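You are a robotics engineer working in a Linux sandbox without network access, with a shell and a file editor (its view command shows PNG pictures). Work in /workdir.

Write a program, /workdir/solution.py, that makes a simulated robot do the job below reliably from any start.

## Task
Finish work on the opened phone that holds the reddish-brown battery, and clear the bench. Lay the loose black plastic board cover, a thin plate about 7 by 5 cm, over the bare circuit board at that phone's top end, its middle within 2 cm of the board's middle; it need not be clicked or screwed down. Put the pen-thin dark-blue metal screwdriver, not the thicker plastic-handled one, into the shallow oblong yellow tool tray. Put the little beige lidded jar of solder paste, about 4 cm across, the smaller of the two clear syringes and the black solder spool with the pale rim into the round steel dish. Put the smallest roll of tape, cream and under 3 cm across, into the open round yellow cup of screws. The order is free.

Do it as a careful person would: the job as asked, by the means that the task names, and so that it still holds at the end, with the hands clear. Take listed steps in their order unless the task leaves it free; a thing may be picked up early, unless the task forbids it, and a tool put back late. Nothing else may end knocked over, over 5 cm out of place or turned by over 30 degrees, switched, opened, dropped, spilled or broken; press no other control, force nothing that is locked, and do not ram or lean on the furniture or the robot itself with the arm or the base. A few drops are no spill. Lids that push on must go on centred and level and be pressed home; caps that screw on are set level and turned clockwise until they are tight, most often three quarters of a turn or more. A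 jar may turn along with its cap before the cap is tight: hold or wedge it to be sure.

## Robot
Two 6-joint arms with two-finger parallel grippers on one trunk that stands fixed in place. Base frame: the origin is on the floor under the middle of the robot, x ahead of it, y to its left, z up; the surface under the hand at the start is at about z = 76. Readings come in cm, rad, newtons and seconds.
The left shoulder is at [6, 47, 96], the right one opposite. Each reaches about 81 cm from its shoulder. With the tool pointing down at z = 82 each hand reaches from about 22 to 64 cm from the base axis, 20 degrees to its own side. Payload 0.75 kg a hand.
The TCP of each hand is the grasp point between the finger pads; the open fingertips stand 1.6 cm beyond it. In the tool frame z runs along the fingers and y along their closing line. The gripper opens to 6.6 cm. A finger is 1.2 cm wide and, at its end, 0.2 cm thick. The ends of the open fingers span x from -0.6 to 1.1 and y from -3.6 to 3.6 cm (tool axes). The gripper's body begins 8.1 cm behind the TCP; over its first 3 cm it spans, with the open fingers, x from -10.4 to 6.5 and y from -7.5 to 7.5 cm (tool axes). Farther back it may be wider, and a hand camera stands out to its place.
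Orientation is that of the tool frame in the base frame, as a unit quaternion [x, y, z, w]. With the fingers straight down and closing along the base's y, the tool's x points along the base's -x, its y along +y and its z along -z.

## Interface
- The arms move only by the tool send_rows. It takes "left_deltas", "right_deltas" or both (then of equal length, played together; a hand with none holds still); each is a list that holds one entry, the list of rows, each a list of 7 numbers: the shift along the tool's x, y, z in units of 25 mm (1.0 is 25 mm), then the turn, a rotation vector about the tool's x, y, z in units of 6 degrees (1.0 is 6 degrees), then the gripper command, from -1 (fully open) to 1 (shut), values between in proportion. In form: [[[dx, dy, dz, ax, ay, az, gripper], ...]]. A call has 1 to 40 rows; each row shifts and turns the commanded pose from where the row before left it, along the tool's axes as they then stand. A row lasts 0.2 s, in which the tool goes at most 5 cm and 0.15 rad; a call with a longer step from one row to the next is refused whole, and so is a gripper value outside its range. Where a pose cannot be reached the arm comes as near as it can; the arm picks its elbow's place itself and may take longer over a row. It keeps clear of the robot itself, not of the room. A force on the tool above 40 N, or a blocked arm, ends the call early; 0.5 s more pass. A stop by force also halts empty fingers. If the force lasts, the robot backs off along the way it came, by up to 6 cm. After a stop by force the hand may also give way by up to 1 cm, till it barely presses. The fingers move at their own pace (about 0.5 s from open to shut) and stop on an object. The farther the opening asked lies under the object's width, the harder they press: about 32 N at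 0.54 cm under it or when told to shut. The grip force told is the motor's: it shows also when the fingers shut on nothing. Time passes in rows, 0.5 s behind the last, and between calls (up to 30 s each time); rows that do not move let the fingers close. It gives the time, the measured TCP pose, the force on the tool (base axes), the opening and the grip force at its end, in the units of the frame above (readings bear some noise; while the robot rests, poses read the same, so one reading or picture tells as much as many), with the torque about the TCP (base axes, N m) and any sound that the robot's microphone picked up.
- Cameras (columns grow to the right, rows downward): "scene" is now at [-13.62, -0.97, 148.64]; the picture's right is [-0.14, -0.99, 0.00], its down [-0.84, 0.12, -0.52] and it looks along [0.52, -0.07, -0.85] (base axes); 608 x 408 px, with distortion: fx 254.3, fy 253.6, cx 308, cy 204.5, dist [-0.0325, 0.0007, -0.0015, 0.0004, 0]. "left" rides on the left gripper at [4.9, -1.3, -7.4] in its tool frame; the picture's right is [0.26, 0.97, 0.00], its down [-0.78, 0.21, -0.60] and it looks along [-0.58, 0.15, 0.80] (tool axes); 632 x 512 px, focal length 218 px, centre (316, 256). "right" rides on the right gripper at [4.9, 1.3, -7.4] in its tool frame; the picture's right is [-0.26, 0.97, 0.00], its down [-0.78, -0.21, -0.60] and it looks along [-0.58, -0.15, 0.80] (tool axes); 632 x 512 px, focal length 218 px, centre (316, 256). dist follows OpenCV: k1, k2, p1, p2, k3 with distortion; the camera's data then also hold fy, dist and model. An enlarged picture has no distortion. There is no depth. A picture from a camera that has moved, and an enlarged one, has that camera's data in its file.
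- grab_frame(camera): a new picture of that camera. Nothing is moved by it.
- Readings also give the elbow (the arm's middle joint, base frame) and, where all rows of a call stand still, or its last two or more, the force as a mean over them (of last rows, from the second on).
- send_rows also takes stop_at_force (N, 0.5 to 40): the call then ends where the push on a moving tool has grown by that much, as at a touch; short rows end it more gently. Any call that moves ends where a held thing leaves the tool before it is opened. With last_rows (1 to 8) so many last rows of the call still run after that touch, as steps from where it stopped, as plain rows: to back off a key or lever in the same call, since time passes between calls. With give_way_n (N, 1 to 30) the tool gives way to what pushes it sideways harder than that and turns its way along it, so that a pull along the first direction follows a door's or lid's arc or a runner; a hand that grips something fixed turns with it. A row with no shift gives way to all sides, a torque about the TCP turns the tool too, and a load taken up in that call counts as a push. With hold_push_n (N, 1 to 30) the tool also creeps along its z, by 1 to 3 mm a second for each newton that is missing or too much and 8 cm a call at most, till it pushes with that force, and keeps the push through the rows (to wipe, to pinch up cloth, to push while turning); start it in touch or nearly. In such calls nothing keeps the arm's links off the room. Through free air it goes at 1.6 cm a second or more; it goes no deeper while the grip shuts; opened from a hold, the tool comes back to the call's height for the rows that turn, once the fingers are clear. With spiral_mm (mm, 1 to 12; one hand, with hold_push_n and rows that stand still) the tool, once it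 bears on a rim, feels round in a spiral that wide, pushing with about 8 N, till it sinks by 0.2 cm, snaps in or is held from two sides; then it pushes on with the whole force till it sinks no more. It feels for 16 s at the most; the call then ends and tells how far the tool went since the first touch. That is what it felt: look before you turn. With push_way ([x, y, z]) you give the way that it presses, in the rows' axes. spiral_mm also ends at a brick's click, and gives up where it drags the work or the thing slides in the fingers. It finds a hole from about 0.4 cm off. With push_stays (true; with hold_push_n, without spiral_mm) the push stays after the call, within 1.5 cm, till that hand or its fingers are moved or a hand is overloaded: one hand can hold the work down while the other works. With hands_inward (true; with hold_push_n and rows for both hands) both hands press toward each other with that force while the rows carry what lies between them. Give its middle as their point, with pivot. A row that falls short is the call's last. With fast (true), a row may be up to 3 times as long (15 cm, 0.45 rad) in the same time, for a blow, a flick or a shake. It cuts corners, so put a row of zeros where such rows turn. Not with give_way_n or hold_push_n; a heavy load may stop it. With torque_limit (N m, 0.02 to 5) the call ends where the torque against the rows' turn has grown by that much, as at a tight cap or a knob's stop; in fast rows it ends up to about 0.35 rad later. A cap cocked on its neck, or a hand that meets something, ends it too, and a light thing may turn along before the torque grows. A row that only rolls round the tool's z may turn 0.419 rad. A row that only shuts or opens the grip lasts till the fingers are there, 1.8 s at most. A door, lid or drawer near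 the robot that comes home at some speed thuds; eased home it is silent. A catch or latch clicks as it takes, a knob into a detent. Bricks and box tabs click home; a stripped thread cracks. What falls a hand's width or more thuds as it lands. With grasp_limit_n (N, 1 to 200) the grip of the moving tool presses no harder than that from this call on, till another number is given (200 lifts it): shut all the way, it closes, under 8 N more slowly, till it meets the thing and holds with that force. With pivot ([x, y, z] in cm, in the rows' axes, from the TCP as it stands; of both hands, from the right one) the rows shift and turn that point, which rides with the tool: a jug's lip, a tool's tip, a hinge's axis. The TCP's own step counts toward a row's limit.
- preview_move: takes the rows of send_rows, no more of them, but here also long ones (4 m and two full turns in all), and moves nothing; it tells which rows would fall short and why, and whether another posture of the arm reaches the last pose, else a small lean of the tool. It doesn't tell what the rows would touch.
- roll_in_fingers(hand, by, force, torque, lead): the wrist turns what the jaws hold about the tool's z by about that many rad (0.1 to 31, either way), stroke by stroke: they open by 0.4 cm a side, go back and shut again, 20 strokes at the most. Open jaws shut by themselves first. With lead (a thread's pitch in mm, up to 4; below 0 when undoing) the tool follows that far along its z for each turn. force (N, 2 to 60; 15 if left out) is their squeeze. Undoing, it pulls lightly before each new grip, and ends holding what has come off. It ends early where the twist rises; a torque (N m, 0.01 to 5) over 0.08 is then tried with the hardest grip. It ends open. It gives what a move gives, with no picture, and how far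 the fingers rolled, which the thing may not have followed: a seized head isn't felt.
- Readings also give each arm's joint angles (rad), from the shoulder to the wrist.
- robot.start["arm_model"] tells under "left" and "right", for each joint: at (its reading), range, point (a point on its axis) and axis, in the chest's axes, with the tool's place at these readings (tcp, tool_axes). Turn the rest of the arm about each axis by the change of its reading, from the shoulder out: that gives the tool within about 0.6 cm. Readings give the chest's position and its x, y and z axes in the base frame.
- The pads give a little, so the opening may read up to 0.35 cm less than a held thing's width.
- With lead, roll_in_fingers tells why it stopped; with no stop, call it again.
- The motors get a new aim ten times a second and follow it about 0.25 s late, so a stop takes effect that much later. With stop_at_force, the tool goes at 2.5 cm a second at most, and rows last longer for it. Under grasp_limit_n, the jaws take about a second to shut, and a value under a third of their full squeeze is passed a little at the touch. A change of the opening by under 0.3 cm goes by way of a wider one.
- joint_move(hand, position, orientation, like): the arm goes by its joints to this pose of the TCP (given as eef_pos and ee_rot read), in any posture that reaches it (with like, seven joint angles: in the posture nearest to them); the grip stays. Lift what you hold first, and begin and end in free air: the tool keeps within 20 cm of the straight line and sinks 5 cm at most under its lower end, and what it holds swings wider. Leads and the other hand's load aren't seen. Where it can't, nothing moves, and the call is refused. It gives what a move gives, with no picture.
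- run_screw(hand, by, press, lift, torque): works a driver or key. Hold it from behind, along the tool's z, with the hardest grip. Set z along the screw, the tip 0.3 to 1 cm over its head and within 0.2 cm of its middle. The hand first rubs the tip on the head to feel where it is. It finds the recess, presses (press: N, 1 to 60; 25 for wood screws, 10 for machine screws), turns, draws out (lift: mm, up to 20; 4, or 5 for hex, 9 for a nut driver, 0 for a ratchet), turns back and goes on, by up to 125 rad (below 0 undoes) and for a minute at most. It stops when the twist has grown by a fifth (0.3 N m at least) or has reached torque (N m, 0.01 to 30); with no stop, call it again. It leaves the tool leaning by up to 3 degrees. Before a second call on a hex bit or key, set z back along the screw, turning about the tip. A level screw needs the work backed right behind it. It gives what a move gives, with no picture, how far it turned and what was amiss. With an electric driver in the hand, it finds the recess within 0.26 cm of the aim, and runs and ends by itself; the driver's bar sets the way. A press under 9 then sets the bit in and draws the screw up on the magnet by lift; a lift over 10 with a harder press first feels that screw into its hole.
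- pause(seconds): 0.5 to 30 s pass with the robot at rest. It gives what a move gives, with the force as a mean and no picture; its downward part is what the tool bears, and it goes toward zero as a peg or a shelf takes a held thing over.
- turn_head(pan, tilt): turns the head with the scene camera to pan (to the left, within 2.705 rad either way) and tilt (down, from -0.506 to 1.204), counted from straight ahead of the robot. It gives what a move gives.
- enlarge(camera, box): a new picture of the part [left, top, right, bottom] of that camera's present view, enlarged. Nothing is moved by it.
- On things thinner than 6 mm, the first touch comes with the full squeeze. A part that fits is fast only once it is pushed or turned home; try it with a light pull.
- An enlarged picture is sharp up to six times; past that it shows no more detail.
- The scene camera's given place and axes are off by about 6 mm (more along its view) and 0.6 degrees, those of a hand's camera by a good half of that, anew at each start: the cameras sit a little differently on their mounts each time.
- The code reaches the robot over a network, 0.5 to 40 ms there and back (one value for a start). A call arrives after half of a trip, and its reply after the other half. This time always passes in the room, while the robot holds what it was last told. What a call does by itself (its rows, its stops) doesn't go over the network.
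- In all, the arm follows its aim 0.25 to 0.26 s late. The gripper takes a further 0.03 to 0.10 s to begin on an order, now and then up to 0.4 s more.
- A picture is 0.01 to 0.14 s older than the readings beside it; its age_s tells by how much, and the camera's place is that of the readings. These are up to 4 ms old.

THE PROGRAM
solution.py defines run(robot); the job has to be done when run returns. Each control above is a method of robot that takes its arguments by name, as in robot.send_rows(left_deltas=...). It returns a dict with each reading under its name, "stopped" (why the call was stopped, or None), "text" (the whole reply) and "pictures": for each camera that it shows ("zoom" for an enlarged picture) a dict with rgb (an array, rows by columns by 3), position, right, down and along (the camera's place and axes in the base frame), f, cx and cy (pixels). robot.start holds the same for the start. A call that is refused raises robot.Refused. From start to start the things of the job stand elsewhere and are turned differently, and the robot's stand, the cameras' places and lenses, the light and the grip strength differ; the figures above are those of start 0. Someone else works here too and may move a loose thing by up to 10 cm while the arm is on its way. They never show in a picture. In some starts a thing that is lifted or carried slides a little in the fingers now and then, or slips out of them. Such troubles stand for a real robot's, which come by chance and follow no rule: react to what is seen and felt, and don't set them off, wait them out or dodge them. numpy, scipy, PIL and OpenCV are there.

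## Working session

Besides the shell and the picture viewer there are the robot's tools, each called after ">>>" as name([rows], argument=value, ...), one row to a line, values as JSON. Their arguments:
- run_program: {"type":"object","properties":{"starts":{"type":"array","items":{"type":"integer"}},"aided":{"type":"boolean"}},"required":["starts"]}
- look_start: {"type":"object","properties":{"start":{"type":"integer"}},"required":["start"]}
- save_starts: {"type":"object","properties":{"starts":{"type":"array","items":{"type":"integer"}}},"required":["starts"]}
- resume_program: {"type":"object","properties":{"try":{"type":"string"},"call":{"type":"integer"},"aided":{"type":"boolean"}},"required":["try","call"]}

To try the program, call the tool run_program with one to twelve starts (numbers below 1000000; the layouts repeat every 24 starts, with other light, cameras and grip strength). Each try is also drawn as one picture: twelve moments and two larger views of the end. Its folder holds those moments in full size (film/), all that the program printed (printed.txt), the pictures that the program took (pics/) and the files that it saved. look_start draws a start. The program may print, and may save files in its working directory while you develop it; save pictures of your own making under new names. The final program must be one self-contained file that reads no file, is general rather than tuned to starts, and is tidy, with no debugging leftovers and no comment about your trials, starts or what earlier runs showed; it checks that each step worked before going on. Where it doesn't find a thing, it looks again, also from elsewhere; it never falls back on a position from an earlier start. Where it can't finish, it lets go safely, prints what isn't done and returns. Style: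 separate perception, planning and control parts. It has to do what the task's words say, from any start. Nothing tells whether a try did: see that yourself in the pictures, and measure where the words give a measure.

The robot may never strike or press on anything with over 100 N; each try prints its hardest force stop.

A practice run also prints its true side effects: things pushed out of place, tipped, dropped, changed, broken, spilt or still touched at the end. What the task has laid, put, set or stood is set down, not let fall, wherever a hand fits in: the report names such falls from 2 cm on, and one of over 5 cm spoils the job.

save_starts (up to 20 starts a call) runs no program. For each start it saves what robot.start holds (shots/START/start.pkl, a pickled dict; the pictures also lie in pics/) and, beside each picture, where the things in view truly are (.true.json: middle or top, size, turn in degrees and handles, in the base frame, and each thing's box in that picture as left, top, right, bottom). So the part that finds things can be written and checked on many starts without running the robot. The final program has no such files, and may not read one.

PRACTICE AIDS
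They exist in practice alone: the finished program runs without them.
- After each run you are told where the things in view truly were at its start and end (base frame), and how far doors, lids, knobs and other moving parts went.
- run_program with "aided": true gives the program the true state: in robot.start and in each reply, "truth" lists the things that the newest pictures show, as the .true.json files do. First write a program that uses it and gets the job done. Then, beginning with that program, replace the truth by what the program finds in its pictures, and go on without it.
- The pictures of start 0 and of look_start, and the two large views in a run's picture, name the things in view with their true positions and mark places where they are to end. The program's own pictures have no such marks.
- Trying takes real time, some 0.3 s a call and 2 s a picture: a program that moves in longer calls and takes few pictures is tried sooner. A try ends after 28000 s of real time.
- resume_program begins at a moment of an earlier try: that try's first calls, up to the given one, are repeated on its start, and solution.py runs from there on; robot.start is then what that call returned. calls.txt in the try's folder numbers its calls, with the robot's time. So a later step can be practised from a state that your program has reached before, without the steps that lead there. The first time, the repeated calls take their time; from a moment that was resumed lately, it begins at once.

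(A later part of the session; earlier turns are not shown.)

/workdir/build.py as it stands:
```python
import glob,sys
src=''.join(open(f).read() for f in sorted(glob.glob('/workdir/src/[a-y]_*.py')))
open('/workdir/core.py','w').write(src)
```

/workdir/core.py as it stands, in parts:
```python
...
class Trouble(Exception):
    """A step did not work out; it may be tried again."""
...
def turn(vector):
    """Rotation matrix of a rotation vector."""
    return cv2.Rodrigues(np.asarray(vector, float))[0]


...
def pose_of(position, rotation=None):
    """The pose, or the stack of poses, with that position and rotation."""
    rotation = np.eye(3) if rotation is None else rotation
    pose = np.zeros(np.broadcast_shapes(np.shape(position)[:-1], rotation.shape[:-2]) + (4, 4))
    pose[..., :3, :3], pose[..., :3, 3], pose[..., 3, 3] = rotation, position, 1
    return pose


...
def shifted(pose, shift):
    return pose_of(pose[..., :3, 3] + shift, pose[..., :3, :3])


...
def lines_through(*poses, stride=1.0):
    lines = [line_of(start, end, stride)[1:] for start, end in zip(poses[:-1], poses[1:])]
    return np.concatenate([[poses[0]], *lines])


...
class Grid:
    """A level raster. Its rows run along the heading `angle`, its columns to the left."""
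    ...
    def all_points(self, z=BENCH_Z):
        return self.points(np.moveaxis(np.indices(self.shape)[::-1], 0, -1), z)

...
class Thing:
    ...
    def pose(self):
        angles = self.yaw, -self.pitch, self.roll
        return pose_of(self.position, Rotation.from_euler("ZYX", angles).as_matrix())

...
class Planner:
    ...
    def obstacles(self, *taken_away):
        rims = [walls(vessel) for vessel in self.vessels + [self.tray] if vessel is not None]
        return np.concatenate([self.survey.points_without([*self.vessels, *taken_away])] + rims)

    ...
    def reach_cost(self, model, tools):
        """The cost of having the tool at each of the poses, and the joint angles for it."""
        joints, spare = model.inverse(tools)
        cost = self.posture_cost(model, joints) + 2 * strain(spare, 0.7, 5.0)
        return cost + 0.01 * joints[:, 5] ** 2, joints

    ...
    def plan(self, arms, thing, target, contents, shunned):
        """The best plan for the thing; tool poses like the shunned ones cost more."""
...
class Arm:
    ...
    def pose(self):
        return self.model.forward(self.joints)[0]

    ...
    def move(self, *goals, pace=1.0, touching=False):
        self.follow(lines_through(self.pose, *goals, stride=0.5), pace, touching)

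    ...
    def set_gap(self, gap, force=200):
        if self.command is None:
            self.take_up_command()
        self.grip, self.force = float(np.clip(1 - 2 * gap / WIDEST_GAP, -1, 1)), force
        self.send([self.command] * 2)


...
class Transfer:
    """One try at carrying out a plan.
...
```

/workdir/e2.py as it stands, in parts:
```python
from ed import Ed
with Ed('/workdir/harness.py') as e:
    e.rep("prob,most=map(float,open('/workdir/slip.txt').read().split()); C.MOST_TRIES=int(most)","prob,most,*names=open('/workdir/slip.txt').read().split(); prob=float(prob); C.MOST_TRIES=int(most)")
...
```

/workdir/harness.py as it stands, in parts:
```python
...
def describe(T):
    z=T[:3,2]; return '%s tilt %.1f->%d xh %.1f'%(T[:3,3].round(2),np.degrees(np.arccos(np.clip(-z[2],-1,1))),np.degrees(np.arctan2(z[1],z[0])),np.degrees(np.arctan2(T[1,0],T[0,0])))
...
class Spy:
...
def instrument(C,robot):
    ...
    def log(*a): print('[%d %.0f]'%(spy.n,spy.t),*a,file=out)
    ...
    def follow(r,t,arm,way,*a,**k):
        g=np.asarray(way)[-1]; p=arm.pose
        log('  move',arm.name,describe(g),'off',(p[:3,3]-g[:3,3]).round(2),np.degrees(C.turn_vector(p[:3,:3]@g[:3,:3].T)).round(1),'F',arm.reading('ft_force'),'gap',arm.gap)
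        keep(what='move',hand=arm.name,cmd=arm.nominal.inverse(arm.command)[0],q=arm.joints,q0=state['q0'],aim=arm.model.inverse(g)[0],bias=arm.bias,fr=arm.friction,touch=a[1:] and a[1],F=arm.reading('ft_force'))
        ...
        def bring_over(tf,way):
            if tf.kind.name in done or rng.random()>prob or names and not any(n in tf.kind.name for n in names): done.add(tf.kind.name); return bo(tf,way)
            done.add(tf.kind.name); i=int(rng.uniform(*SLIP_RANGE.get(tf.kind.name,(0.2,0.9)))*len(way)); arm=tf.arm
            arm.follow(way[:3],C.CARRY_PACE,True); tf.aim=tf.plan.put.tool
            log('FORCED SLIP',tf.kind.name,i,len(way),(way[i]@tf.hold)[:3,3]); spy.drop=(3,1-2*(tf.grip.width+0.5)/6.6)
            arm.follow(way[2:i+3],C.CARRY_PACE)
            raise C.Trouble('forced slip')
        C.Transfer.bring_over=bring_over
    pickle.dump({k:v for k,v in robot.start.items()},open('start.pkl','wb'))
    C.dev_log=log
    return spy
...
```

```bash
cd /workdir && cat t1.py | head -20; diff src_old6/e_find.py src/e_find.py | head -80; diff src_old6/g_model.py src/g_model.py;  diff src_old6/b_views.py src/b_views.py; sed -n 60,170p src/g_model.py
```

```text
import build, pickle, time, sys
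from core import *
np.set_printoptions(precision=3,suppress=True,linewidth=160)
def load(s):
    L=pickle.load(open(f'runs/009_start{s}/log.pkl','rb'))
    return L,lambda tag:View.mosaic([View.of(e['pic']) for e in L if e['tag']==tag])
def cmap(h,hi,lo=0):
    im=cv2.applyColorMap(np.clip((np.nan_to_num(h)-lo)/(hi-lo)*255,0,255).astype(np.uint8),cv2.COLORMAP_TURBO); im[np.isnan(h)]=0; return im[::-1,::-1]
if __name__=='__main__':
  for s in (0,3,7,15):
    L,V=load(s); a,b=V('bench0'),V('bench1'); t=time.time()
    g=Grid((43.5,0),(21.5,30),0.06)
    m,(a2,b2)=calibrate_head(a,b,g); print(s,m[:3],np.degrees(m[3:]),time.time()-t,a2.position-b2.position)
    base=a2.position-b2.position; g=Grid((43.5,0),(21.5,30),0.06,np.arctan2(base[1],base[0])-np.pi/2)
    h=stereo_heights(a2,b2,g,22); print(time.time()-t, np.isnan(h).mean())
    cv2.imwrite(f'v/h{s}.png',cmap(h,4,-0.5))
34c34,35
<         return carry(self.pose, self.kind.underside)[:, 2].min() - self.kind.radius
---
>         lowest = carry(self.pose, self.kind.underside)[:, 2].min()
>         return lowest - self.kind.radius * abs(np.cos(self.pitch))
60,62c61,64
<         poses = self.poses(changes)
<         if self.kind.radius:   # a rod shows its flanks from whichever side it is seen
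<             poses[:, :3, 1] = unit(np.cross(eye - poses[:, :3, 3], poses[:, :3, 0]))
---
>         poses, points = self.poses(changes), self.kind.outline.reshape(-1, 3)
>         if self.kind.radius:   # a rod shows its flanks, and all the rim of the end facing the eye
>             sights = eye - poses[:, :3, 3]
>             poses[:, :3, 1] = unit(np.cross(sights, poses[:, :3, 0]))
64c66,68
<         return carry_all(poses, self.kind.outline.reshape(-1, 3)).reshape(len(poses), -1, 2, 3)
---
>             averted = np.outer(np.sum(sights * poses[:, :3, 0], 1), points[:, 0]) < 0
>             points = np.where(averted[..., None] & (points < 0) & (UP > 0), -points, points)
>         return carry_all(poses, points).reshape(len(poses), -1, 2, 3)
108a113,180
> def peaks_of(fits, grid, least):
>     """(row, column) of the few highest peaks that lie well apart."""
>     peaks = fits == cv2.dilate(fits, np.ones((2 * int(1.0 / grid.step) + 1,) * 2, np.uint8))
>     return sorted(np.argwhere(peaks & (fits > least)), key=lambda cell: -fits[tuple(cell)])[:5]
> 
> 
> class DrumFinder:
>     """Fits a drum's painted faces and side to what has changed since the first survey."""
> 
>     def __init__(self, kind, survey):
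>         self.kind, self.view = kind, survey.view
>         self.side, self.overturned = FALLEN[kind]
>         self.grid, self.height = Grid(BENCH_MIDDLE, BENCH_HALF, 0.1), BENCH_Z + self.side.radius
>         shades = shade_and_hue(self.view.top_view(self.grid, self.height)[0])
>         novelty = survey.novelty(self.grid, self.height)
>         self.patches, self.signs = [], 0   # each patch with a map of the signs for and against it
>         for points, areas, colour, weight in self.painted():
>             likeness = colour.likeness(shades, survey.gain)
>             odds = (0.15 + likeness) * (0.1 + novelty) / 0.12 if weight > 0 else 2.2 - 2 * likeness
>             signs = cv2.GaussianBlur(np.log(odds), (0, 0), 0.8)
>             self.patches.append((points, areas, signs))
>             self.signs = np.maximum(self.signs, signs * (weight > 0))
> 
>     def painted(self):
>         """Patches of its skin: their points, the points' area vectors, colour and weight."""
>         half, radius = self.kind.face / 2, self.side.radius
>         step = radius / 5
>         disc = Grid((0, 0), (radius, radius), step).all_points(0.0).reshape(-1, 3)
>         disc = disc[np.linalg.norm(disc, axis=1) < radius]
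>         for posture, outward in ((self.kind, 1), (self.overturned, -1)):
>             for area, *paint in posture.paint:
>                 points = np.roll(disc[area(disc[:, 0], disc[:, 1])] + outward * half * UP, 1, 1)
>                 yield points, np.tile([outward * step ** 2, 0, 0], (len(points), 1)), *paint
>         spokes = np.roll([radius * heading(angle) for angle in np.arange(24) * np.pi / 12], 1, 1)
>         for x in half * np.linspace(-0.8, 0.8, 5):
>             yield spokes + [x, 0, 0], spokes * np.pi / 12 * 0.4 * half, *self.side.paint[0][1:]
> 
>     def fit(self, thing, changes):
>         """The signs, summed over what shows of the thing after each change; about 1 if it is it."""
>         poses = thing.poses(changes)
>         sights = rotated(poses[:, :3, :3].transpose(0, 2, 1), unit(self.view.position - thing.middle))
>         total = 0
>         for points, areas, signs in self.patches:
>             spots = self.view.slide(carry_all(poses, points), self.height)
>             total += np.sum(np.maximum(sights @ areas.T, 0) * self.grid.sample(signs, spots), 1)
>         return total / (3.3 * self.side.reach ** 2)
> 
>     def roughly(self):
>         """The few best fits, each given by the drum's side."""
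>         blobs = cv2.GaussianBlur(self.signs, (0, 0), 0.5 * self.side.reach / self.grid.step)
>         for row, column in peaks_of(blobs, self.grid, 0.6):
>             thing = Thing(self.side, self.grid.points((column, row), self.height))
>             change, fit = climb(partial(self.fit, thing), step=[0.27, 0.27, 1, 0.31, 0.31, 1],
>                                 reach=[0.8, 0.8, 0, self.side.period / 2, np.pi / 2, 0])
>             if fit > 0.45:
>                 yield replace(thing.changed(change), score=min(fit, 1.0))
> 
>     def in_posture(self, thing):
>         """A fit of the drum's side, as the posture that it is nearest to."""
37,40d36
< def rotated(rotations, vectors):
<     return np.einsum("...ij,...j->...i", rotations, vectors)
< 
< 
        trust = 1 / np.minimum(0.03 * np.arange(len(poses), 0, -1), 0.15)[:, None]
        spread = np.repeat([0.04, 0.5], [6, 3])

        def misfit(error):
            fits = self.corrected(error * spread).forward(joints)[0]
            twists = turn_vector(fits[:, :3, :3] @ poses[:, :3, :3].transpose(0, 2, 1))
            gaps = np.hstack([fits[:, :3, 3] - poses[:, :3, 3], 15 * twists])
            return np.concatenate([(trust * gaps).ravel(), error])

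        return self.corrected(spread * least_squares(misfit, np.zeros(9)).x)

    def forward(self, joints):
        """Tool poses, elbows and wrists."""
        rotation, places = np.eye(3), [self.shoulder]
        for axis, angles, link in zip(self.axes, (joints - self.at).T,
                                      (None, self.upper, self.fore, None, None, None)):
            rotation = rotation @ turns(axis, angles)
            if link is not None:
                places.append(places[-1] + rotation @ link)
        rotation = rotation @ self.tool
        return pose_of(places[2] + rotation @ self.hand, rotation), places[1], places[2]

    def inverse(self, poses):
        """Joint angles, with elbow and wrist bent as at the start, and the reach to spare."""
        axes, rotations = self.axes, poses[..., :3, :3]
        wrists = poses[..., :3, 3] - rotations @ self.hand - self.shoulder
        spans = np.linalg.norm(wrists, axis=-1)
        cosines = (spans ** 2 - np.sum(self.lengths ** 2)) / (2 * np.prod(self.lengths))
        bent = angle_about(axes[2], self.upper, self.fore)
        swing = angle_about(axes[0], self.upper + self.fore, wrists)
        elbow = np.sign(bent) * np.arccos(np.clip(cosines, -1, 1)) - bent
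        lift = angle_about(axes[1], self.upper + turns(axes[2], elbow) @ self.fore,
                           rotated(turns(axes[0], -swing), wrists))
        rest = (turns(axes[2], -elbow) @ turns(axes[1], -lift) @ turns(axes[0], -swing)
                @ rotations @ self.tool.T)
        bent, aims = angle_about(axes[4], axes[3], axes[5]), rest @ axes[5]
        bend = np.sign(bent) * np.arccos(np.clip(aims @ axes[3], -1, 1)) - bent
        twist = angle_about(axes[3], turns(axes[4], bend) @ axes[5], aims)
        rest = turns(axes[4], -bend) @ turns(axes[3], -twist) @ rest
        roll = angle_about(axes[5], axes[4], rest @ axes[4])
        joints = wrapped(self.at + np.stack([swing, lift, elbow, twist, bend, roll], -1))
        return joints, self.lengths.sum() - spans

    def play(self, joints):
        """How far the joints are from their stops and from a straight wrist."""
        stops = np.minimum(joints - self.limits[:, 0], self.limits[:, 1] - joints)
        return np.minimum(np.delete(stops, 2, -1).min(-1), np.abs(joints[..., 4]) - 0.25)

    def balls(self, joints):
        """Centres and radii of balls that cover the arm, whose elbow sits in a cranked fork."""
        _, elbows, wrists = self.forward(joints)
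        upper, fore = elbows - self.shoulder, wrists - elbows
        across = unit(np.cross(upper, fore))
        crank = 5.9 * unit(np.cross(upper, across)) - 1.2 * unit(upper)
        balls = [(self.shoulder + part * (upper + crank), 2.5) for part in (0.6, 0.73, 0.86)]
        balls += [(elbows + part * crank + side * across, 2.3)
                  for part in (0.1, 0.55, 1.0) for side in (-4.4, 0, 4.4)]
        balls += [(elbows + index / 8 * fore, radius)
                  for index, radius in enumerate((4.3, 3.2, 2.5, 2.5, 2.5, 2.8, 3.3, 3.3))]
        centres, radii = zip(*balls)
        return np.stack(centres, 1), np.array(radii)


class Space:
    """Distances within a box, to points that stand on its floor and to points that hang."""

    def __init__(self, low, high, step, standing, hanging=np.zeros((0, 3))):
        self.low, self.step = np.asarray(low, float), step
        shape = np.ceil((high - self.low) / step).astype(int) + 1

        def filled(points):
            cells = np.rint((points - self.low) / step).astype(int)
            cells[:, 2] = np.minimum(cells[:, 2], shape[2] - 1)
            volume = np.zeros(shape, bool)
            volume[tuple(cells[np.all((cells >= 0) & (cells < shape), 1)].T)] = True
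            return volume

        columns = np.logical_or.accumulate(filled(standing)[..., ::-1], 2)[..., ::-1]
        taken = columns | filled(hanging)
        self.distances = (ndimage.distance_transform_edt(~taken, step).astype(np.float32)
                          if taken.any() else np.full(shape, 99, np.float32))

    def distance(self, points):
        cells = np.moveaxis((points - self.low) / self.step, -1, 0)
        return ndimage.map_coordinates(self.distances, cells, order=1, mode="nearest")

    def clearance(self, poses, points):
        """How near the points come to an obstacle under each of the poses."""
        parts = np.array_split(poses, len(poses) // 2000 + 1)
        return np.concatenate([self.distance(carry_all(part, points)).min(1) for part in parts])


def room_space(room, clutter):
    """The space of the room's points, the bench with its clutter and the robot's base plate."""
    floor = Grid((38, 0), (38, 62), 0.8).all_points().reshape(-1, 3)
    floor[floor[:, 0] < PLATE_FRONT, 2] = PLATE_TOP
    room = room[(room[:, 0] > PLATE_FRONT + 2) & (room[:, 2] > BENCH_Z + 6)]
    high = room[room[:, 2] > BENCH_Z + 24][::3]
    hanging = np.concatenate([high + drop * UP for drop in range(-4, 5)])
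    standing = np.concatenate([floor, clutter, room[room[:, 2] <= BENCH_Z + 24]])
    return Space((0, -62, BENCH_Z), (76, 62, BENCH_Z + 64), 1.0, standing, hanging)


def near_space(centre, level, points):
    """The fine space round a place, of all that stands above its level."""
    return Space((*(centre[:2] - 9), level), (*(centre[:2] + 9), level + 7), 0.15,
                 points[points[:, 2] > level + 0.3])
```

```bash
cd /workdir && rm -f slip.txt only.txt && python3 - <<'E'
s=open('harness.py').read()
new='''    if os.path.exists('/workdir/tumble.txt'):
        names=open('/workdir/tumble.txt').read().split()
        rng=np.random.default_rng(int(1e4*abs(robot.start['left_eef_pos'][0])+1e2*abs(robot.start['right_eef_pos'][1]))); tumbled=set(); bo2=C.Transfer.bring_over
        def tumble(tf,way):
            if tf.kind.name in tumbled or not any(n in tf.kind.name for n in names): return bo2(tf,way)
            tumbled.add(tf.kind.name); arm=tf.arm; pl=tf.planner
            arm.follow(way[:3],C.CARRY_PACE,True); tf.aim=tf.plan.put.tool
            top=C.shifted(arm.pose,(C.BENCH_Z+9-arm.pose[2,3])*C.UP); arm.move(top,pace=1.5)
            obs=pl.obstacles(tf.plan.thing); G=C.Grid((37,4),(9,18),0.5).all_points(C.BENCH_Z).reshape(-1,3)
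            from scipy.spatial import cKDTree
            d=cKDTree(obs[:,:2]).query(G[:,:2])[0]; G=G[d>0.8*d.max()]
            best=None
            for _ in range(3000):
                g=G[rng.integers(len(G))]; ang=np.radians(rng.uniform(55,85))*rng.choice([-1,1]); spin=rng.uniform(-1.2,1.2)
                R=C.turn(spin*C.UP)@arm.pose[:3,:3]@C.turn([0,ang,0]); P=C.pose_of(g+4.0*C.UP,R)
                cost,q=pl.reach_cost(arm.model,C.lines_through(top,C.shifted(P,5*C.UP),P))
                if np.isfinite(cost).all() and cost.max()<2.0 and np.abs(np.diff(q,axis=0)).max()<0.3: best=P; break
            if best is None: log('NO TUMBLE'); arm.move(way[2],pace=1.5); return bo2(tf,np.concatenate([[way[2]]*2,way[2:]]))
            arm.move(C.shifted(best,5*C.UP),best,pace=1.5)
            log('TUMBLE',tf.kind.name,describe(best),np.degrees(ang)); arm.set_gap(tf.grip.width+2.0); arm.move(C.shifted(best,5*C.UP),top,pace=1.5); tf.hold=None
            raise C.Trouble('forced tumble')
        C.Transfer.bring_over=tumble
    pickle.dump({k:v'''
s=s.replace("    pickle.dump({k:v",new,1)
open('harness.py','w').write(s)
E
echo "jar spool tape" > tumble.txt; cat stub.py; cmp stub.py solution.py; python3 build.py
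```

```text
import sys
sys.path.insert(0,'/workdir')
import harness
def run(robot):
    harness.run(robot)
```

>>> run_program(starts=[48,49,50,51], aided=true)

```text
start 48: the program ran to its end; ended at 1795 s after 989 calls; force stops 1, the hardest at 40 N; side effects: none; picture: runs/036_start48/film.png
truly, at the start (base frame, cm): board cover middle [30.0, 4.0, 76.1], turned -90.0 degrees; opened phone middle [38.8, 10.8, 76.4], turned -125.0 degrees; solder paste jar middle [26.5, 12.0, 77.4], turned -90.0 degrees; steel dish middle [27.8, -6.1, 77.8], turned -167.0 degrees; precision screwdriver middle [40.2, 0.4, 76.5], turned 68.0 degrees; tool tray middle [41.8, -8.6, 76.7], turned -90.0 degrees; solder spool middle [54.6, 0.9, 77.5], turned -90.0 degrees; small tape roll middle [36.4, 0.4, 76.5], turned -89.0 degrees; screw cup middle [41.2, 23.7, 77.7], turned -90.0 degrees; earbud wire middle [36.9, 30.0, 110.2]; earbud middle [37.0, 29.8, 104.9], turned -92.0 degrees; neckband pod middle [33.1, 31.1, 102.9], turned 138.0 degrees; neckband pod middle [36.8, 30.0, 117.2], turned -180.0 degrees; neckband earphones middle [34.2, 30.7, 118.6]; charging cable middle [40.8, 34.0, 104.4]; charging cable middle [47.0, 31.3, 109.8]
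truly, at the end (base frame, cm): board cover middle [42.6, 7.4, 76.8], turned -125.0 degrees; opened phone middle [38.8, 10.8, 76.4], turned -125.0 degrees; solder paste jar middle [25.5, -8.2, 78.0], turned -151.0 degrees; steel dish middle [24.9, -5.8, 77.8], turned -160.0 degrees; precision screwdriver middle [41.7, -8.8, 77.2], turned 127.0 degrees; tool tray middle [41.8, -8.6, 76.7], turned -90.0 degrees; small syringe middle [50.9, 1.3, 76.4], turned -99.0 degrees; solder spool middle [24.6, -4.0, 78.2], turned -91.0 degrees; small tape roll middle [22.4, -6.5, 76.9], turned -23.0 degrees; screw cup middle [41.2, 23.7, 77.7], turned -90.0 degrees; folded newspaper middle [39.1, 10.5, 76.0]; 5000 mAh phone battery middle [37.5, 11.7, 76.7], turned -125.0 degrees; small shield can middle [46.8, -2.1, 76.1], turned -70.0 degrees; syringe plunger middle [49.5, 1.5, 76.5], slid to -0.0 (shut 0.0, open 2.5); screen guard pack middle [42.4, -7.2, 76.5], turned 90.0 degrees; heat shield middle [49.8, 5.0, 76.5], turned -98.0 degrees
truly, parts that move: heat dial turns from -110 (shut) to 110 (open) degrees: -110 at the start, -110 to -110 on the way, -110 at the end; syringe plunger slides from 0 (shut) to 25 (open) mm: -0 at the start, -0 to -0 on the way, -0 at the end; right bench drawer slides from 0 (shut) to 277 (open) mm: 0 at the start, 0 to 0 on the way, 0 at the end; phone power key slides from 0 (shut) to 1 (open) mm: -0 at the start, -0 to -0 on the way, -0 at the end
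Not done: the small tape roll to the screw cup (the fingers got no good hold of the small tape roll).
Not done: the small syringe to the steel dish (no hand can bring the small syringe to the steel dish).
Not done: the solder paste jar to the steel dish (the solder paste jar is nowhere to be seen).
[1, 8, 1, 8, 9, 7]

start 49: the program ran to its end; ended at 746 s after 331 calls; force stops 0; side effects: none; picture: runs/036_start49/film.png
truly, at the start (base frame, cm): board cover middle [30.0, 4.0, 76.1], turned -90.0 degrees; opened phone middle [38.8, 10.8, 76.4], turned -125.0 degrees; solder paste jar middle [26.5, 12.0, 77.4], turned -90.0 degrees; steel dish middle [28.0, -8.9, 77.8], turned -173.0 degrees; precision screwdriver middle [40.2, 0.4, 76.5], turned 68.0 degrees; tool tray middle [41.8, -8.6, 76.7], turned -90.0 degrees; solder spool middle [54.6, 0.9, 77.5], turned -90.0 degrees; small tape roll middle [36.4, 0.4, 76.5], turned -89.0 degrees; screw cup middle [41.2, 23.7, 77.7], turned -90.0 degrees; earbud wire middle [36.9, 30.0, 110.2]; earbud middle [37.0, 29.8, 104.9], turned -92.0 degrees; neckband pod middle [36.8, 30.0, 117.2], turned -180.0 degrees; neckband pod middle [33.1, 31.1, 102.9], turned 138.0 degrees; neckband earphones middle [34.2, 30.7, 118.6]; charging cable middle [40.8, 34.0, 104.4]; charging cable middle [47.0, 31.3, 109.8]
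truly, at the end (base frame, cm): board cover middle [42.6, 7.2, 76.8], turned -125.0 degrees; opened phone middle [38.8, 10.8, 76.4], turned -125.0 degrees; solder paste jar middle [26.3, -9.6, 78.0], turned -54.0 degrees; steel dish middle [28.5, -9.1, 77.8], turned -167.0 degrees; precision screwdriver middle [41.5, -8.7, 77.2], turned 127.0 degrees; tool tray middle [41.8, -8.6, 76.7], turned -90.0 degrees; small syringe middle [29.0, -11.4, 76.8], turned -89.0 degrees; solder spool middle [30.3, -8.0, 78.3], turned 120.0 degrees; small tape roll middle [40.8, 23.8, 76.9], turned 132.0 degrees; screw cup middle [41.2, 23.7, 77.7], turned -90.0 degrees; neckband pod middle [33.1, 31.1, 102.9], turned 138.0 degrees; earbud middle [37.0, 29.8, 104.9], turned -92.0 degrees; neckband earphones middle [34.2, 30.7, 118.6]; earbud wire middle [36.9, 30.0, 110.2]; iron cord middle [26.2, -21.3, 75.6]; lid middle [25.2, -9.7, 78.2], turned -54.0 degrees
truly, parts that move: heat dial turns from -110 (shut) to 110 (open) degrees: -110 at the start, -110 to -110 on the way, -110 at the end; station power switch turns from 12 (shut) to -12 (open) degrees: 12 at the start, 12 to 12 on the way, 12 at the end; syringe plunger slides from 0 (shut) to 25 (open) mm: -0 at the start, -0 to -0 on the way, 0 at the end; right bench drawer slides from 0 (shut) to 277 (open) mm: 0 at the start, 0 to 0 on the way, 0 at the end; spray button slides from 0 (shut) to 4 (open) mm: -0 at the start, -0 to -0 on the way, -0 at the end
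All six things are in their places.
[1, 2, 1, 1, 2, 2]

start 50: the program ran to its end; ended at 689 s after 305 calls; force stops 0; side effects: none; picture: runs/036_start50/film.png
truly, at the start (base frame, cm): board cover middle [30.0, 4.0, 76.1], turned -90.0 degrees; opened phone middle [38.8, 10.8, 76.4], turned -125.0 degrees; solder paste jar middle [26.5, 12.0, 77.4], turned -90.0 degrees; steel dish middle [27.8, -5.7, 77.8], turned 94.0 degrees; precision screwdriver middle [40.2, 0.4, 76.5], turned 68.0 degrees; tool tray middle [41.8, -8.6, 76.7], turned -90.0 degrees; small syringe middle [50.8, 0.3, 77.5], turned -88.0 degrees; solder spool middle [54.6, 0.9, 77.5], turned -90.0 degrees; small tape roll middle [36.4, 0.4, 76.5], turned -89.0 degrees; screw cup middle [41.2, 23.7, 77.7], turned -90.0 degrees; earbud middle [37.0, 29.8, 104.9], turned -92.0 degrees; neckband pod middle [33.1, 31.1, 102.9], turned 138.0 degrees; earbud wire middle [36.9, 30.0, 110.2]; charging cable middle [40.8, 34.0, 104.4]; charging cable middle [47.1, 32.2, 107.0]; charging cable middle [47.9, 33.1, 104.8]
truly, at the end (base frame, cm): board cover middle [42.4, 7.4, 77.0], turned -126.0 degrees; opened phone middle [38.8, 10.8, 76.4], turned -125.0 degrees; solder paste jar middle [26.4, -4.3, 78.0], turned -116.0 degrees; steel dish middle [28.4, -5.1, 77.8], turned 98.0 degrees; precision screwdriver middle [41.7, -8.7, 77.2], turned 127.0 degrees; tool tray middle [41.9, -8.5, 76.7], turned -90.0 degrees; small syringe middle [28.7, -7.5, 76.8], turned -94.0 degrees; solder spool middle [30.2, -4.5, 77.9], turned -138.0 degrees; small tape roll middle [41.4, 23.5, 76.9], turned 158.0 degrees; screw cup middle [41.3, 23.7, 77.7], turned -90.0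 degrees; neckband pod middle [33.1, 31.1, 102.9], turned 138.0 degrees; earbud middle [37.0, 29.8, 104.9], turned -92.0 degrees; neckband earphones middle [34.2, 30.7, 118.6]; earbud wire middle [36.9, 30.0, 110.2]; neckband pod middle [36.8, 30.0, 117.2], turned -180.0 degrees; iron cord middle [26.2, -21.3, 75.6]
truly, parts that move: syringe plunger slides from 0 (shut) to 25 (open) mm: -0 at the start, -0 to -0 on the way, 0 at the end; right bench drawer slides from 0 (shut) to 277 (open) mm: 0 at the start, 0 to 0 on the way, 0 at the end; phone power key slides from 0 (shut) to 1 (open) mm: -0 at the start, -0 to -0 on the way, -0 at the end
All six things are in their places.
[1, 2, 1, 1, 2, 1]

start 51: the program ran to its end; ended at 690 s after 326 calls; force stops 0; side effects: none; picture: runs/036_start51/film.png
truly, at the start (base frame, cm): board cover middle [30.0, -6.0, 76.1], turned -90.0 degrees; opened phone middle [38.8, 0.8, 76.4], turned -125.0 degrees; solder paste jar middle [26.5, 2.0, 77.4], turned -90.0 degrees; steel dish middle [27.2, -15.4, 77.8], turned 0.0 degrees; precision screwdriver middle [40.2, -9.6, 76.5], turned 68.0 degrees; tool tray middle [41.8, -18.6, 76.7], turned -90.0 degrees; small syringe middle [50.7, -9.7, 77.5], turned -88.0 degrees; solder spool middle [54.6, -9.1, 77.5], turned -90.0 degrees; small tape roll middle [36.4, -9.7, 76.5], turned -89.0 degrees; screw cup middle [41.2, 13.7, 77.7], turned -90.0 degrees; neckband pod middle [33.1, 21.0, 102.9], turned 138.0 degrees; earbud middle [37.0, 19.8, 104.9], turned -92.0 degrees; charging cable middle [40.8, 24.0, 104.4]; neckband pod middle [36.8, 20.0, 117.2], turned -180.0 degrees; neckband earphones middle [34.2, 20.7, 118.6]; lid middle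 [39.2, -25.7, 80.5], turned 75.0 degrees
truly, at the end (base frame, cm): board cover middle [42.8, -2.9, 76.8], turned -125.0 degrees; opened phone middle [38.8, 0.8, 76.4], turned -125.0 degrees; solder paste jar middle [25.8, -13.7, 78.0], turned -111.0 degrees; steel dish middle [27.4, -14.9, 77.8], turned 0.0 degrees; precision screwdriver middle [41.6, -18.7, 77.2], turned 126.0 degrees; tool tray middle [41.8, -18.6, 76.7], turned -90.0 degrees; small syringe middle [27.6, -17.1, 76.8], turned -94.0 degrees; solder spool middle [29.3, -14.0, 77.9], turned -125.0 degrees; small tape roll middle [41.1, 14.1, 77.1], turned -66.0 degrees; screw cup middle [41.1, 13.6, 77.7], turned -89.0 degrees; neckband pod middle [33.1, 21.0, 102.9], turned 138.0 degrees; earbud middle [37.0, 19.8, 104.9], turned -92.0 degrees; neckband earphones middle [34.2, 20.7, 118.6]; earbud wire middle [36.9, 20.0, 110.2]; lid middle [24.8, -13.1, 78.2], turned -111.0 degrees; neckband pod middle [36.8, 20.0, 117.2], turned -180.0 degrees
truly, parts that move: station power switch turns from 12 (shut) to -12 (open) degrees: 12 at the start, 12 to 12 on the way, 12 at the end; heat dial turns from -110 (shut) to 110 (open) degrees: -110 at the start, -110 to -110 on the way, -110 at the end; tweezer leg turns from 0 (shut) to 2 (open) degrees: -0 at the start, -0 to -0 on the way, -0 at the end; tweezer leg turns from 0 (shut) to 2 (open) degrees: -0 at the start, -0 to -0 on the way, -0 at the end; syringe plunger slides from 0 (shut) to 25 (open) mm: -0 at the start, -0 to -0 on the way, 0 at the end; right bench drawer slides from 0 (shut) to 277 (open) mm: 0 at the start, 0 to 0 on the way, 0 at the end; spray button slides from 0 (shut) to 4 (open) mm: -0 at the start, -0 to -0 on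 the way, -0 at the end
All six things are in their places.
[1, 2, 1, 1, 2, 2]
```

```bash
cd /workdir && for r in 48 49 50 51; do echo == $r; grep -hE "ATTEMPT|TUMBLE|TROUBLE|PLAN|UNSURE|SOUND|STOPPED|found (small tape|solder)" runs/036_start$r/log.txt | grep -v "^.*TROUBLE in follow" | cut -c1-190 | awk -v r=$r '{ if (r==48 && NR>110) exit; print }' | grep -E "TUMBLE|TROUBLE|PLAN (small tape|solder)|UNSURE|STOPPED|SOUND" ; done
```

```text
== 48
[78 121] PLAN small tape roll left costs 0.22 2.81 pick [36.33  0.19 78.05] tilt 15.0->12 xh -168.0 put [41.17 23.39 80.14] tilt 39.0->48 xh -132.0 [0.5  0.5  2.25] 11.5s
[92 180] TUMBLE small tape roll [28.  -5.5 80. ] tilt 50.9->-116 xh -114.2 65.40446383354191
[96 190] TROUBLE in run : forced tumble
[96 190] TROUBLE in attempt : forced tumble
[109 200] PLAN small tape roll left costs 0.90 2.84 pick [27.22 -7.22 78.18] tilt 27.0->-108 xh 72.0 put [40.39 23.17 80.67] tilt 45.0->24 xh -156.0 [0.  0.  2.8] 12.9s
[109 200] TROUBLE in run : the left hand has no clear way to the small tape roll
[109 200] TROUBLE in attempt : the left hand has no clear way to the small tape roll
[182 358] TROUBLE in run : the fingers got no good hold of the small syringe
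[182 358] TROUBLE in attempt : the fingers got no good hold of the small syringe
[206 415] TROUBLE in run : the fingers got no good hold of the small syringe
[206 415] TROUBLE in attempt : the fingers got no good hold of the small syringe
[219 426] PLAN solder paste jar right costs 1.10 3.10 pick [26.52 11.82 79.41] tilt 27.0->96 xh -84.0 put [25.85 -4.66 79.56] tilt 27.0->144 xh -36.0 [-2.1   1.5   0.15] 11.1s
[232 482] TUMBLE solder paste jar [28.  -5.5 80. ] tilt 30.2->-68 xh -66.7 56.23253364498293
[236 491] TROUBLE in run : forced tumble
[236 491] TROUBLE in attempt : forced tumble
[282 592] TROUBLE in search : the solder paste jar is nowhere to be seen
[282 592] TROUBLE in attempt : the solder paste jar is nowhere to be seen
[294 598] PLAN solder spool right costs 1.94 4.57 pick [55.55  0.13 79.05] tilt 33.0->48 xh -132.0 put [27.3  -4.18 79.2 ] tilt 33.0->108 xh -72.0 [-0.6   2.1   0.15] 3.8s
[306 657] TUMBLE solder spool [29.5  4.5 80. ] tilt 25.8->160 xh 160.3 55.97392384425884
[308 662] STOPPED send_rows stopped in row 17 (right hand): the force on the tool passed its limit at 40 N (the readings are from after the stop); the commanded pose is now the measured one
[314 668] TROUBLE in run : the right arm stopped: stopped in row 17 (right hand): the force on the tool passed its limit at 40 N (the readings are from after the stop); the commanded pose is
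[314 668] TROUBLE in attempt : the right arm stopped: stopped in row 17 (right hand): the force on the tool passed its limit at 40 N (the readings are from after the stop); the commanded pos
[326 674] PLAN solder spool right costs 0.12 4.59 pick [25.66  5.39 78.19] tilt 10.0->120 xh 120.0 put [27.57 -4.64 78.34] tilt 10.0->96 xh 96.0 [-0.3   1.8   0.15] 7.8s
[326 674] TROUBLE in run : the right hand has no clear way to the solder spool
[326 674] TROUBLE in attempt : the right hand has no clear way to the solder spool
[356 718] TROUBLE in plan : no hand can bring the small tape roll to the screw cup
[356 718] TROUBLE in attempt : no hand can bring the small tape roll to the screw cup
[386 762] TROUBLE in plan : no hand can bring the small tape roll to the screw cup
[386 762] TROUBLE in attempt : no hand can bring the small tape roll to the screw cup
[416 807]   UNSURE small syringe [50.2   1.29 76.5 ] yaw 351.1 pitch 0.0 sc 0.45
[416 807] TROUBLE in plan : no hand can bring the small syringe to the steel dish
[416 807] TROUBLE in attempt : no hand can bring the small syringe to the steel dish
[446 851]   UNSURE small syringe [50.23  1.29 76.5 ] yaw 351.6 pitch 0.0 sc 0.47
[446 851] TROUBLE in plan : no hand can bring the small syringe to the steel dish
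[446 851] TROUBLE in attempt : no hand can bring the small syringe to the steel dish
[500 943] TROUBLE in search : the solder paste jar is nowhere to be seen
[500 943] TROUBLE in attempt : the solder paste jar is nowhere to be seen
[512 960] PLAN solder spool left costs 2.22 4.81 pick [25.4   5.52 79.05] tilt 33.0->72 xh -108.0 put [29.17 -7.46 79.2 ] tilt 33.0->-35 xh 144.0 [ 1.5  -1.5   0.15] 17.2s
[535 1044] TROUBLE in run : the solder spool can't be lowered to its place
[535 1044] TROUBLE in attempt : the solder spool can't be lowered to its place
[548 1057] PLAN solder spool left costs 1.34 6.58 pick [25.3   4.31 79.  ] tilt 0.0->0 xh 36.0 put [26.46 -4.19 79.15] tilt 0.0->0 xh 120.0 [-1.2   1.8   0.15] 18.8s
== 49
[81 124] PLAN small tape roll left costs 0.23 3.56 pick [35.99  0.31 78.03] tilt 27.0->-11 xh 168.0 put [40.39 23.22 80.67] tilt 45.0->36 xh -144.0 [0.  0.  2.8] 11.0s
[94 180] TUMBLE small tape roll [31.  0. 80.] tilt 31.3->-145 xh -144.8 57.848536201306835
[98 190] TROUBLE in run : forced tumble
[98 190] TROUBLE in attempt : forced tumble
[111 200] PLAN small tape roll left costs 0.29 3.99 pick [29.01 -1.25 78.03] tilt 27.0->-96 xh 84.0 put [40.66 22.99 80.67] tilt 45.0->60 xh -120.0 [0.  0.  2.8] 12.9s
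[208 419] PLAN solder paste jar right costs 1.21 1.03 pick [26.36 11.94 79.41] tilt 27.0->108 xh -72.0 put [25.43 -8.24 79.56] tilt 27.0->-180 xh 0.0 [-2.4   0.6   0.15] 9.1s
[219 503] TUMBLE solder paste jar [34.  1. 80.] tilt 36.7->-33 xh -31.9 62.08403031761182
[223 513] TROUBLE in run : forced tumble
[223 513] TROUBLE in attempt : forced tumble
[236 524] PLAN solder paste jar right costs 0.56 1.66 pick [34.81  0.35 79.13] tilt 18.0->110 xh 146.4 put [26.05 -8.23 78.68] tilt 18.0->-166 xh 157.8 [-2.1   0.6   1.77] 8.6s
[267 594] PLAN solder spool right costs 1.82 3.03 pick [54.68  0.35 79.05] tilt 33.0->48 xh -132.0 put [29.58 -8.14 79.2 ] tilt 33.0->12 xh -168.0 [2.1  0.6  0.15] 4.1s
[281 654] TUMBLE solder spool [28.   2.5 80. ] tilt 28.5->166 xh 167.2 59.650279161114625
[285 664] TROUBLE in run : forced tumble
[285 664] TROUBLE in attempt : forced tumble
[298 676] PLAN solder spool right costs 0.78 1.92 pick [25.81  4.24 79.05] tilt 10.0->72 xh -108.0 put [29.64 -8.31 79.2 ] tilt 10.0->24 xh -156.0 [1.8  0.3  0.15] 7.2s
== 50
[79 122] PLAN small tape roll left costs 0.35 4.30 pick [36.06  0.34 78.03] tilt 27.0->-24 xh 156.0 put [40.39 23.32 80.67] tilt 45.0->24 xh -156.0 [0.  0.  2.8] 10.0s
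[91 178] TUMBLE small tape roll [28.5  5.  80. ] tilt 30.5->105 xh 108.0 56.339268335134975
[95 187] TROUBLE in run : forced tumble
[95 187] TROUBLE in attempt : forced tumble
[108 198] PLAN small tape roll left costs 0.41 4.75 pick [28.43  6.78 77.72] tilt 27.0->144 xh 144.0 put [41.29 22.34 80.17] tilt 45.0->96 xh 96.0 [0.  0.  2.8] 13.2s
[208 408] PLAN solder paste jar left costs 0.82 1.37 pick [26.84 12.   79.35] tilt 0.0->0 xh 168.0 put [25.53 -5.22 79.5 ] tilt 0.0->0 xh 168.0 [-2.4   0.6   0.15] 8.6s
[220 490] TUMBLE solder paste jar [33.  4. 80.] tilt 56.6->-16 xh 163.3 -56.9115369254743
[224 499] TROUBLE in run : forced tumble
[224 499] TROUBLE in attempt : forced tumble
[237 509] PLAN solder paste jar right costs 0.84 1.64 pick [32.81  4.1  78.71] tilt 18.0->130 xh -14.2 put [25.56 -4.41 78.87] tilt 15.0->148 xh -31.0 [-1.8   1.2   1.77] 8.0s
[269 579] PLAN solder spool right costs 2.20 3.25 pick [54.76  0.29 79.05] tilt 33.0->48 xh -132.0 put [29.47 -5.14 79.2 ] tilt 33.0->0 xh 180.0 [2.1  0.6  0.15] 4.3s
[280 629] NO TUMBLE
== 51
[78 119] PLAN small tape roll right costs 0.08 2.74 pick [36.08 -9.85 78.05] tilt 15.0->96 xh -84.0 put [40.94 13.64 80.14] tilt 39.0->48 xh -132.0 [0.5  0.5  2.25] 9.7s
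[90 174] TUMBLE small tape roll [38. -9. 80.] tilt 40.6->-22 xh -21.1 55.033562754353945
[94 185] TROUBLE in run : forced tumble
[94 185] TROUBLE in attempt : forced tumble
[107 194] PLAN small tape roll right costs 0.27 2.86 pick [39.95 -9.88 78.03] tilt 27.0->108 xh -72.0 put [40.8  13.61 80.2 ] tilt 39.0->72 xh -108.0 [0.   0.5  2.25] 13.4s
[204 401] PLAN solder paste jar right costs 0.94 0.89 pick [26.79  1.51 79.17] tilt 20.0->132 xh 132.0 put [ 25.21 -15.04  79.32] tilt 20.0->156 xh 156.0 [-2.4   0.6   0.15] 8.2s
[216 457] TUMBLE solder paste jar [30.5 -6.5 80. ] tilt 38.2->-16 xh 165.7 -57.585002014445365
[220 467] TROUBLE in run : forced tumble
[220 467] TROUBLE in attempt : forced tumble
[233 478] PLAN solder paste jar right costs 0.51 1.86 pick [30.39 -6.25 78.85] tilt 19.4->160 xh -19.3 put [ 25.01 -14.03  78.87] tilt 15.0->148 xh -31.0 [-1.8   1.2   1.77] 9.3s
[265 545] PLAN solder spool right costs 1.03 2.80 pick [54.73 -9.58 79.07] tilt 20.0->48 xh -132.0 put [ 29.14 -14.51  79.22] tilt 20.0->12 xh -168.0 [2.1  0.6  0.15] 5.9s
[277 601] TUMBLE solder spool [29.  -4.5 80. ] tilt 39.9->-165 xh -164.9 59.0486719611872
[281 611] TROUBLE in run : forced tumble
[281 611] TROUBLE in attempt : forced tumble
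[294 622] PLAN solder spool right costs 0.80 2.59 pick [24.38 -5.47 79.  ] tilt 0.0->0 xh 12.0 put [ 28.76 -14.89  79.15] tilt 0.0->0 xh 12.0 [2.1  0.3  0.15] 6.5s
```

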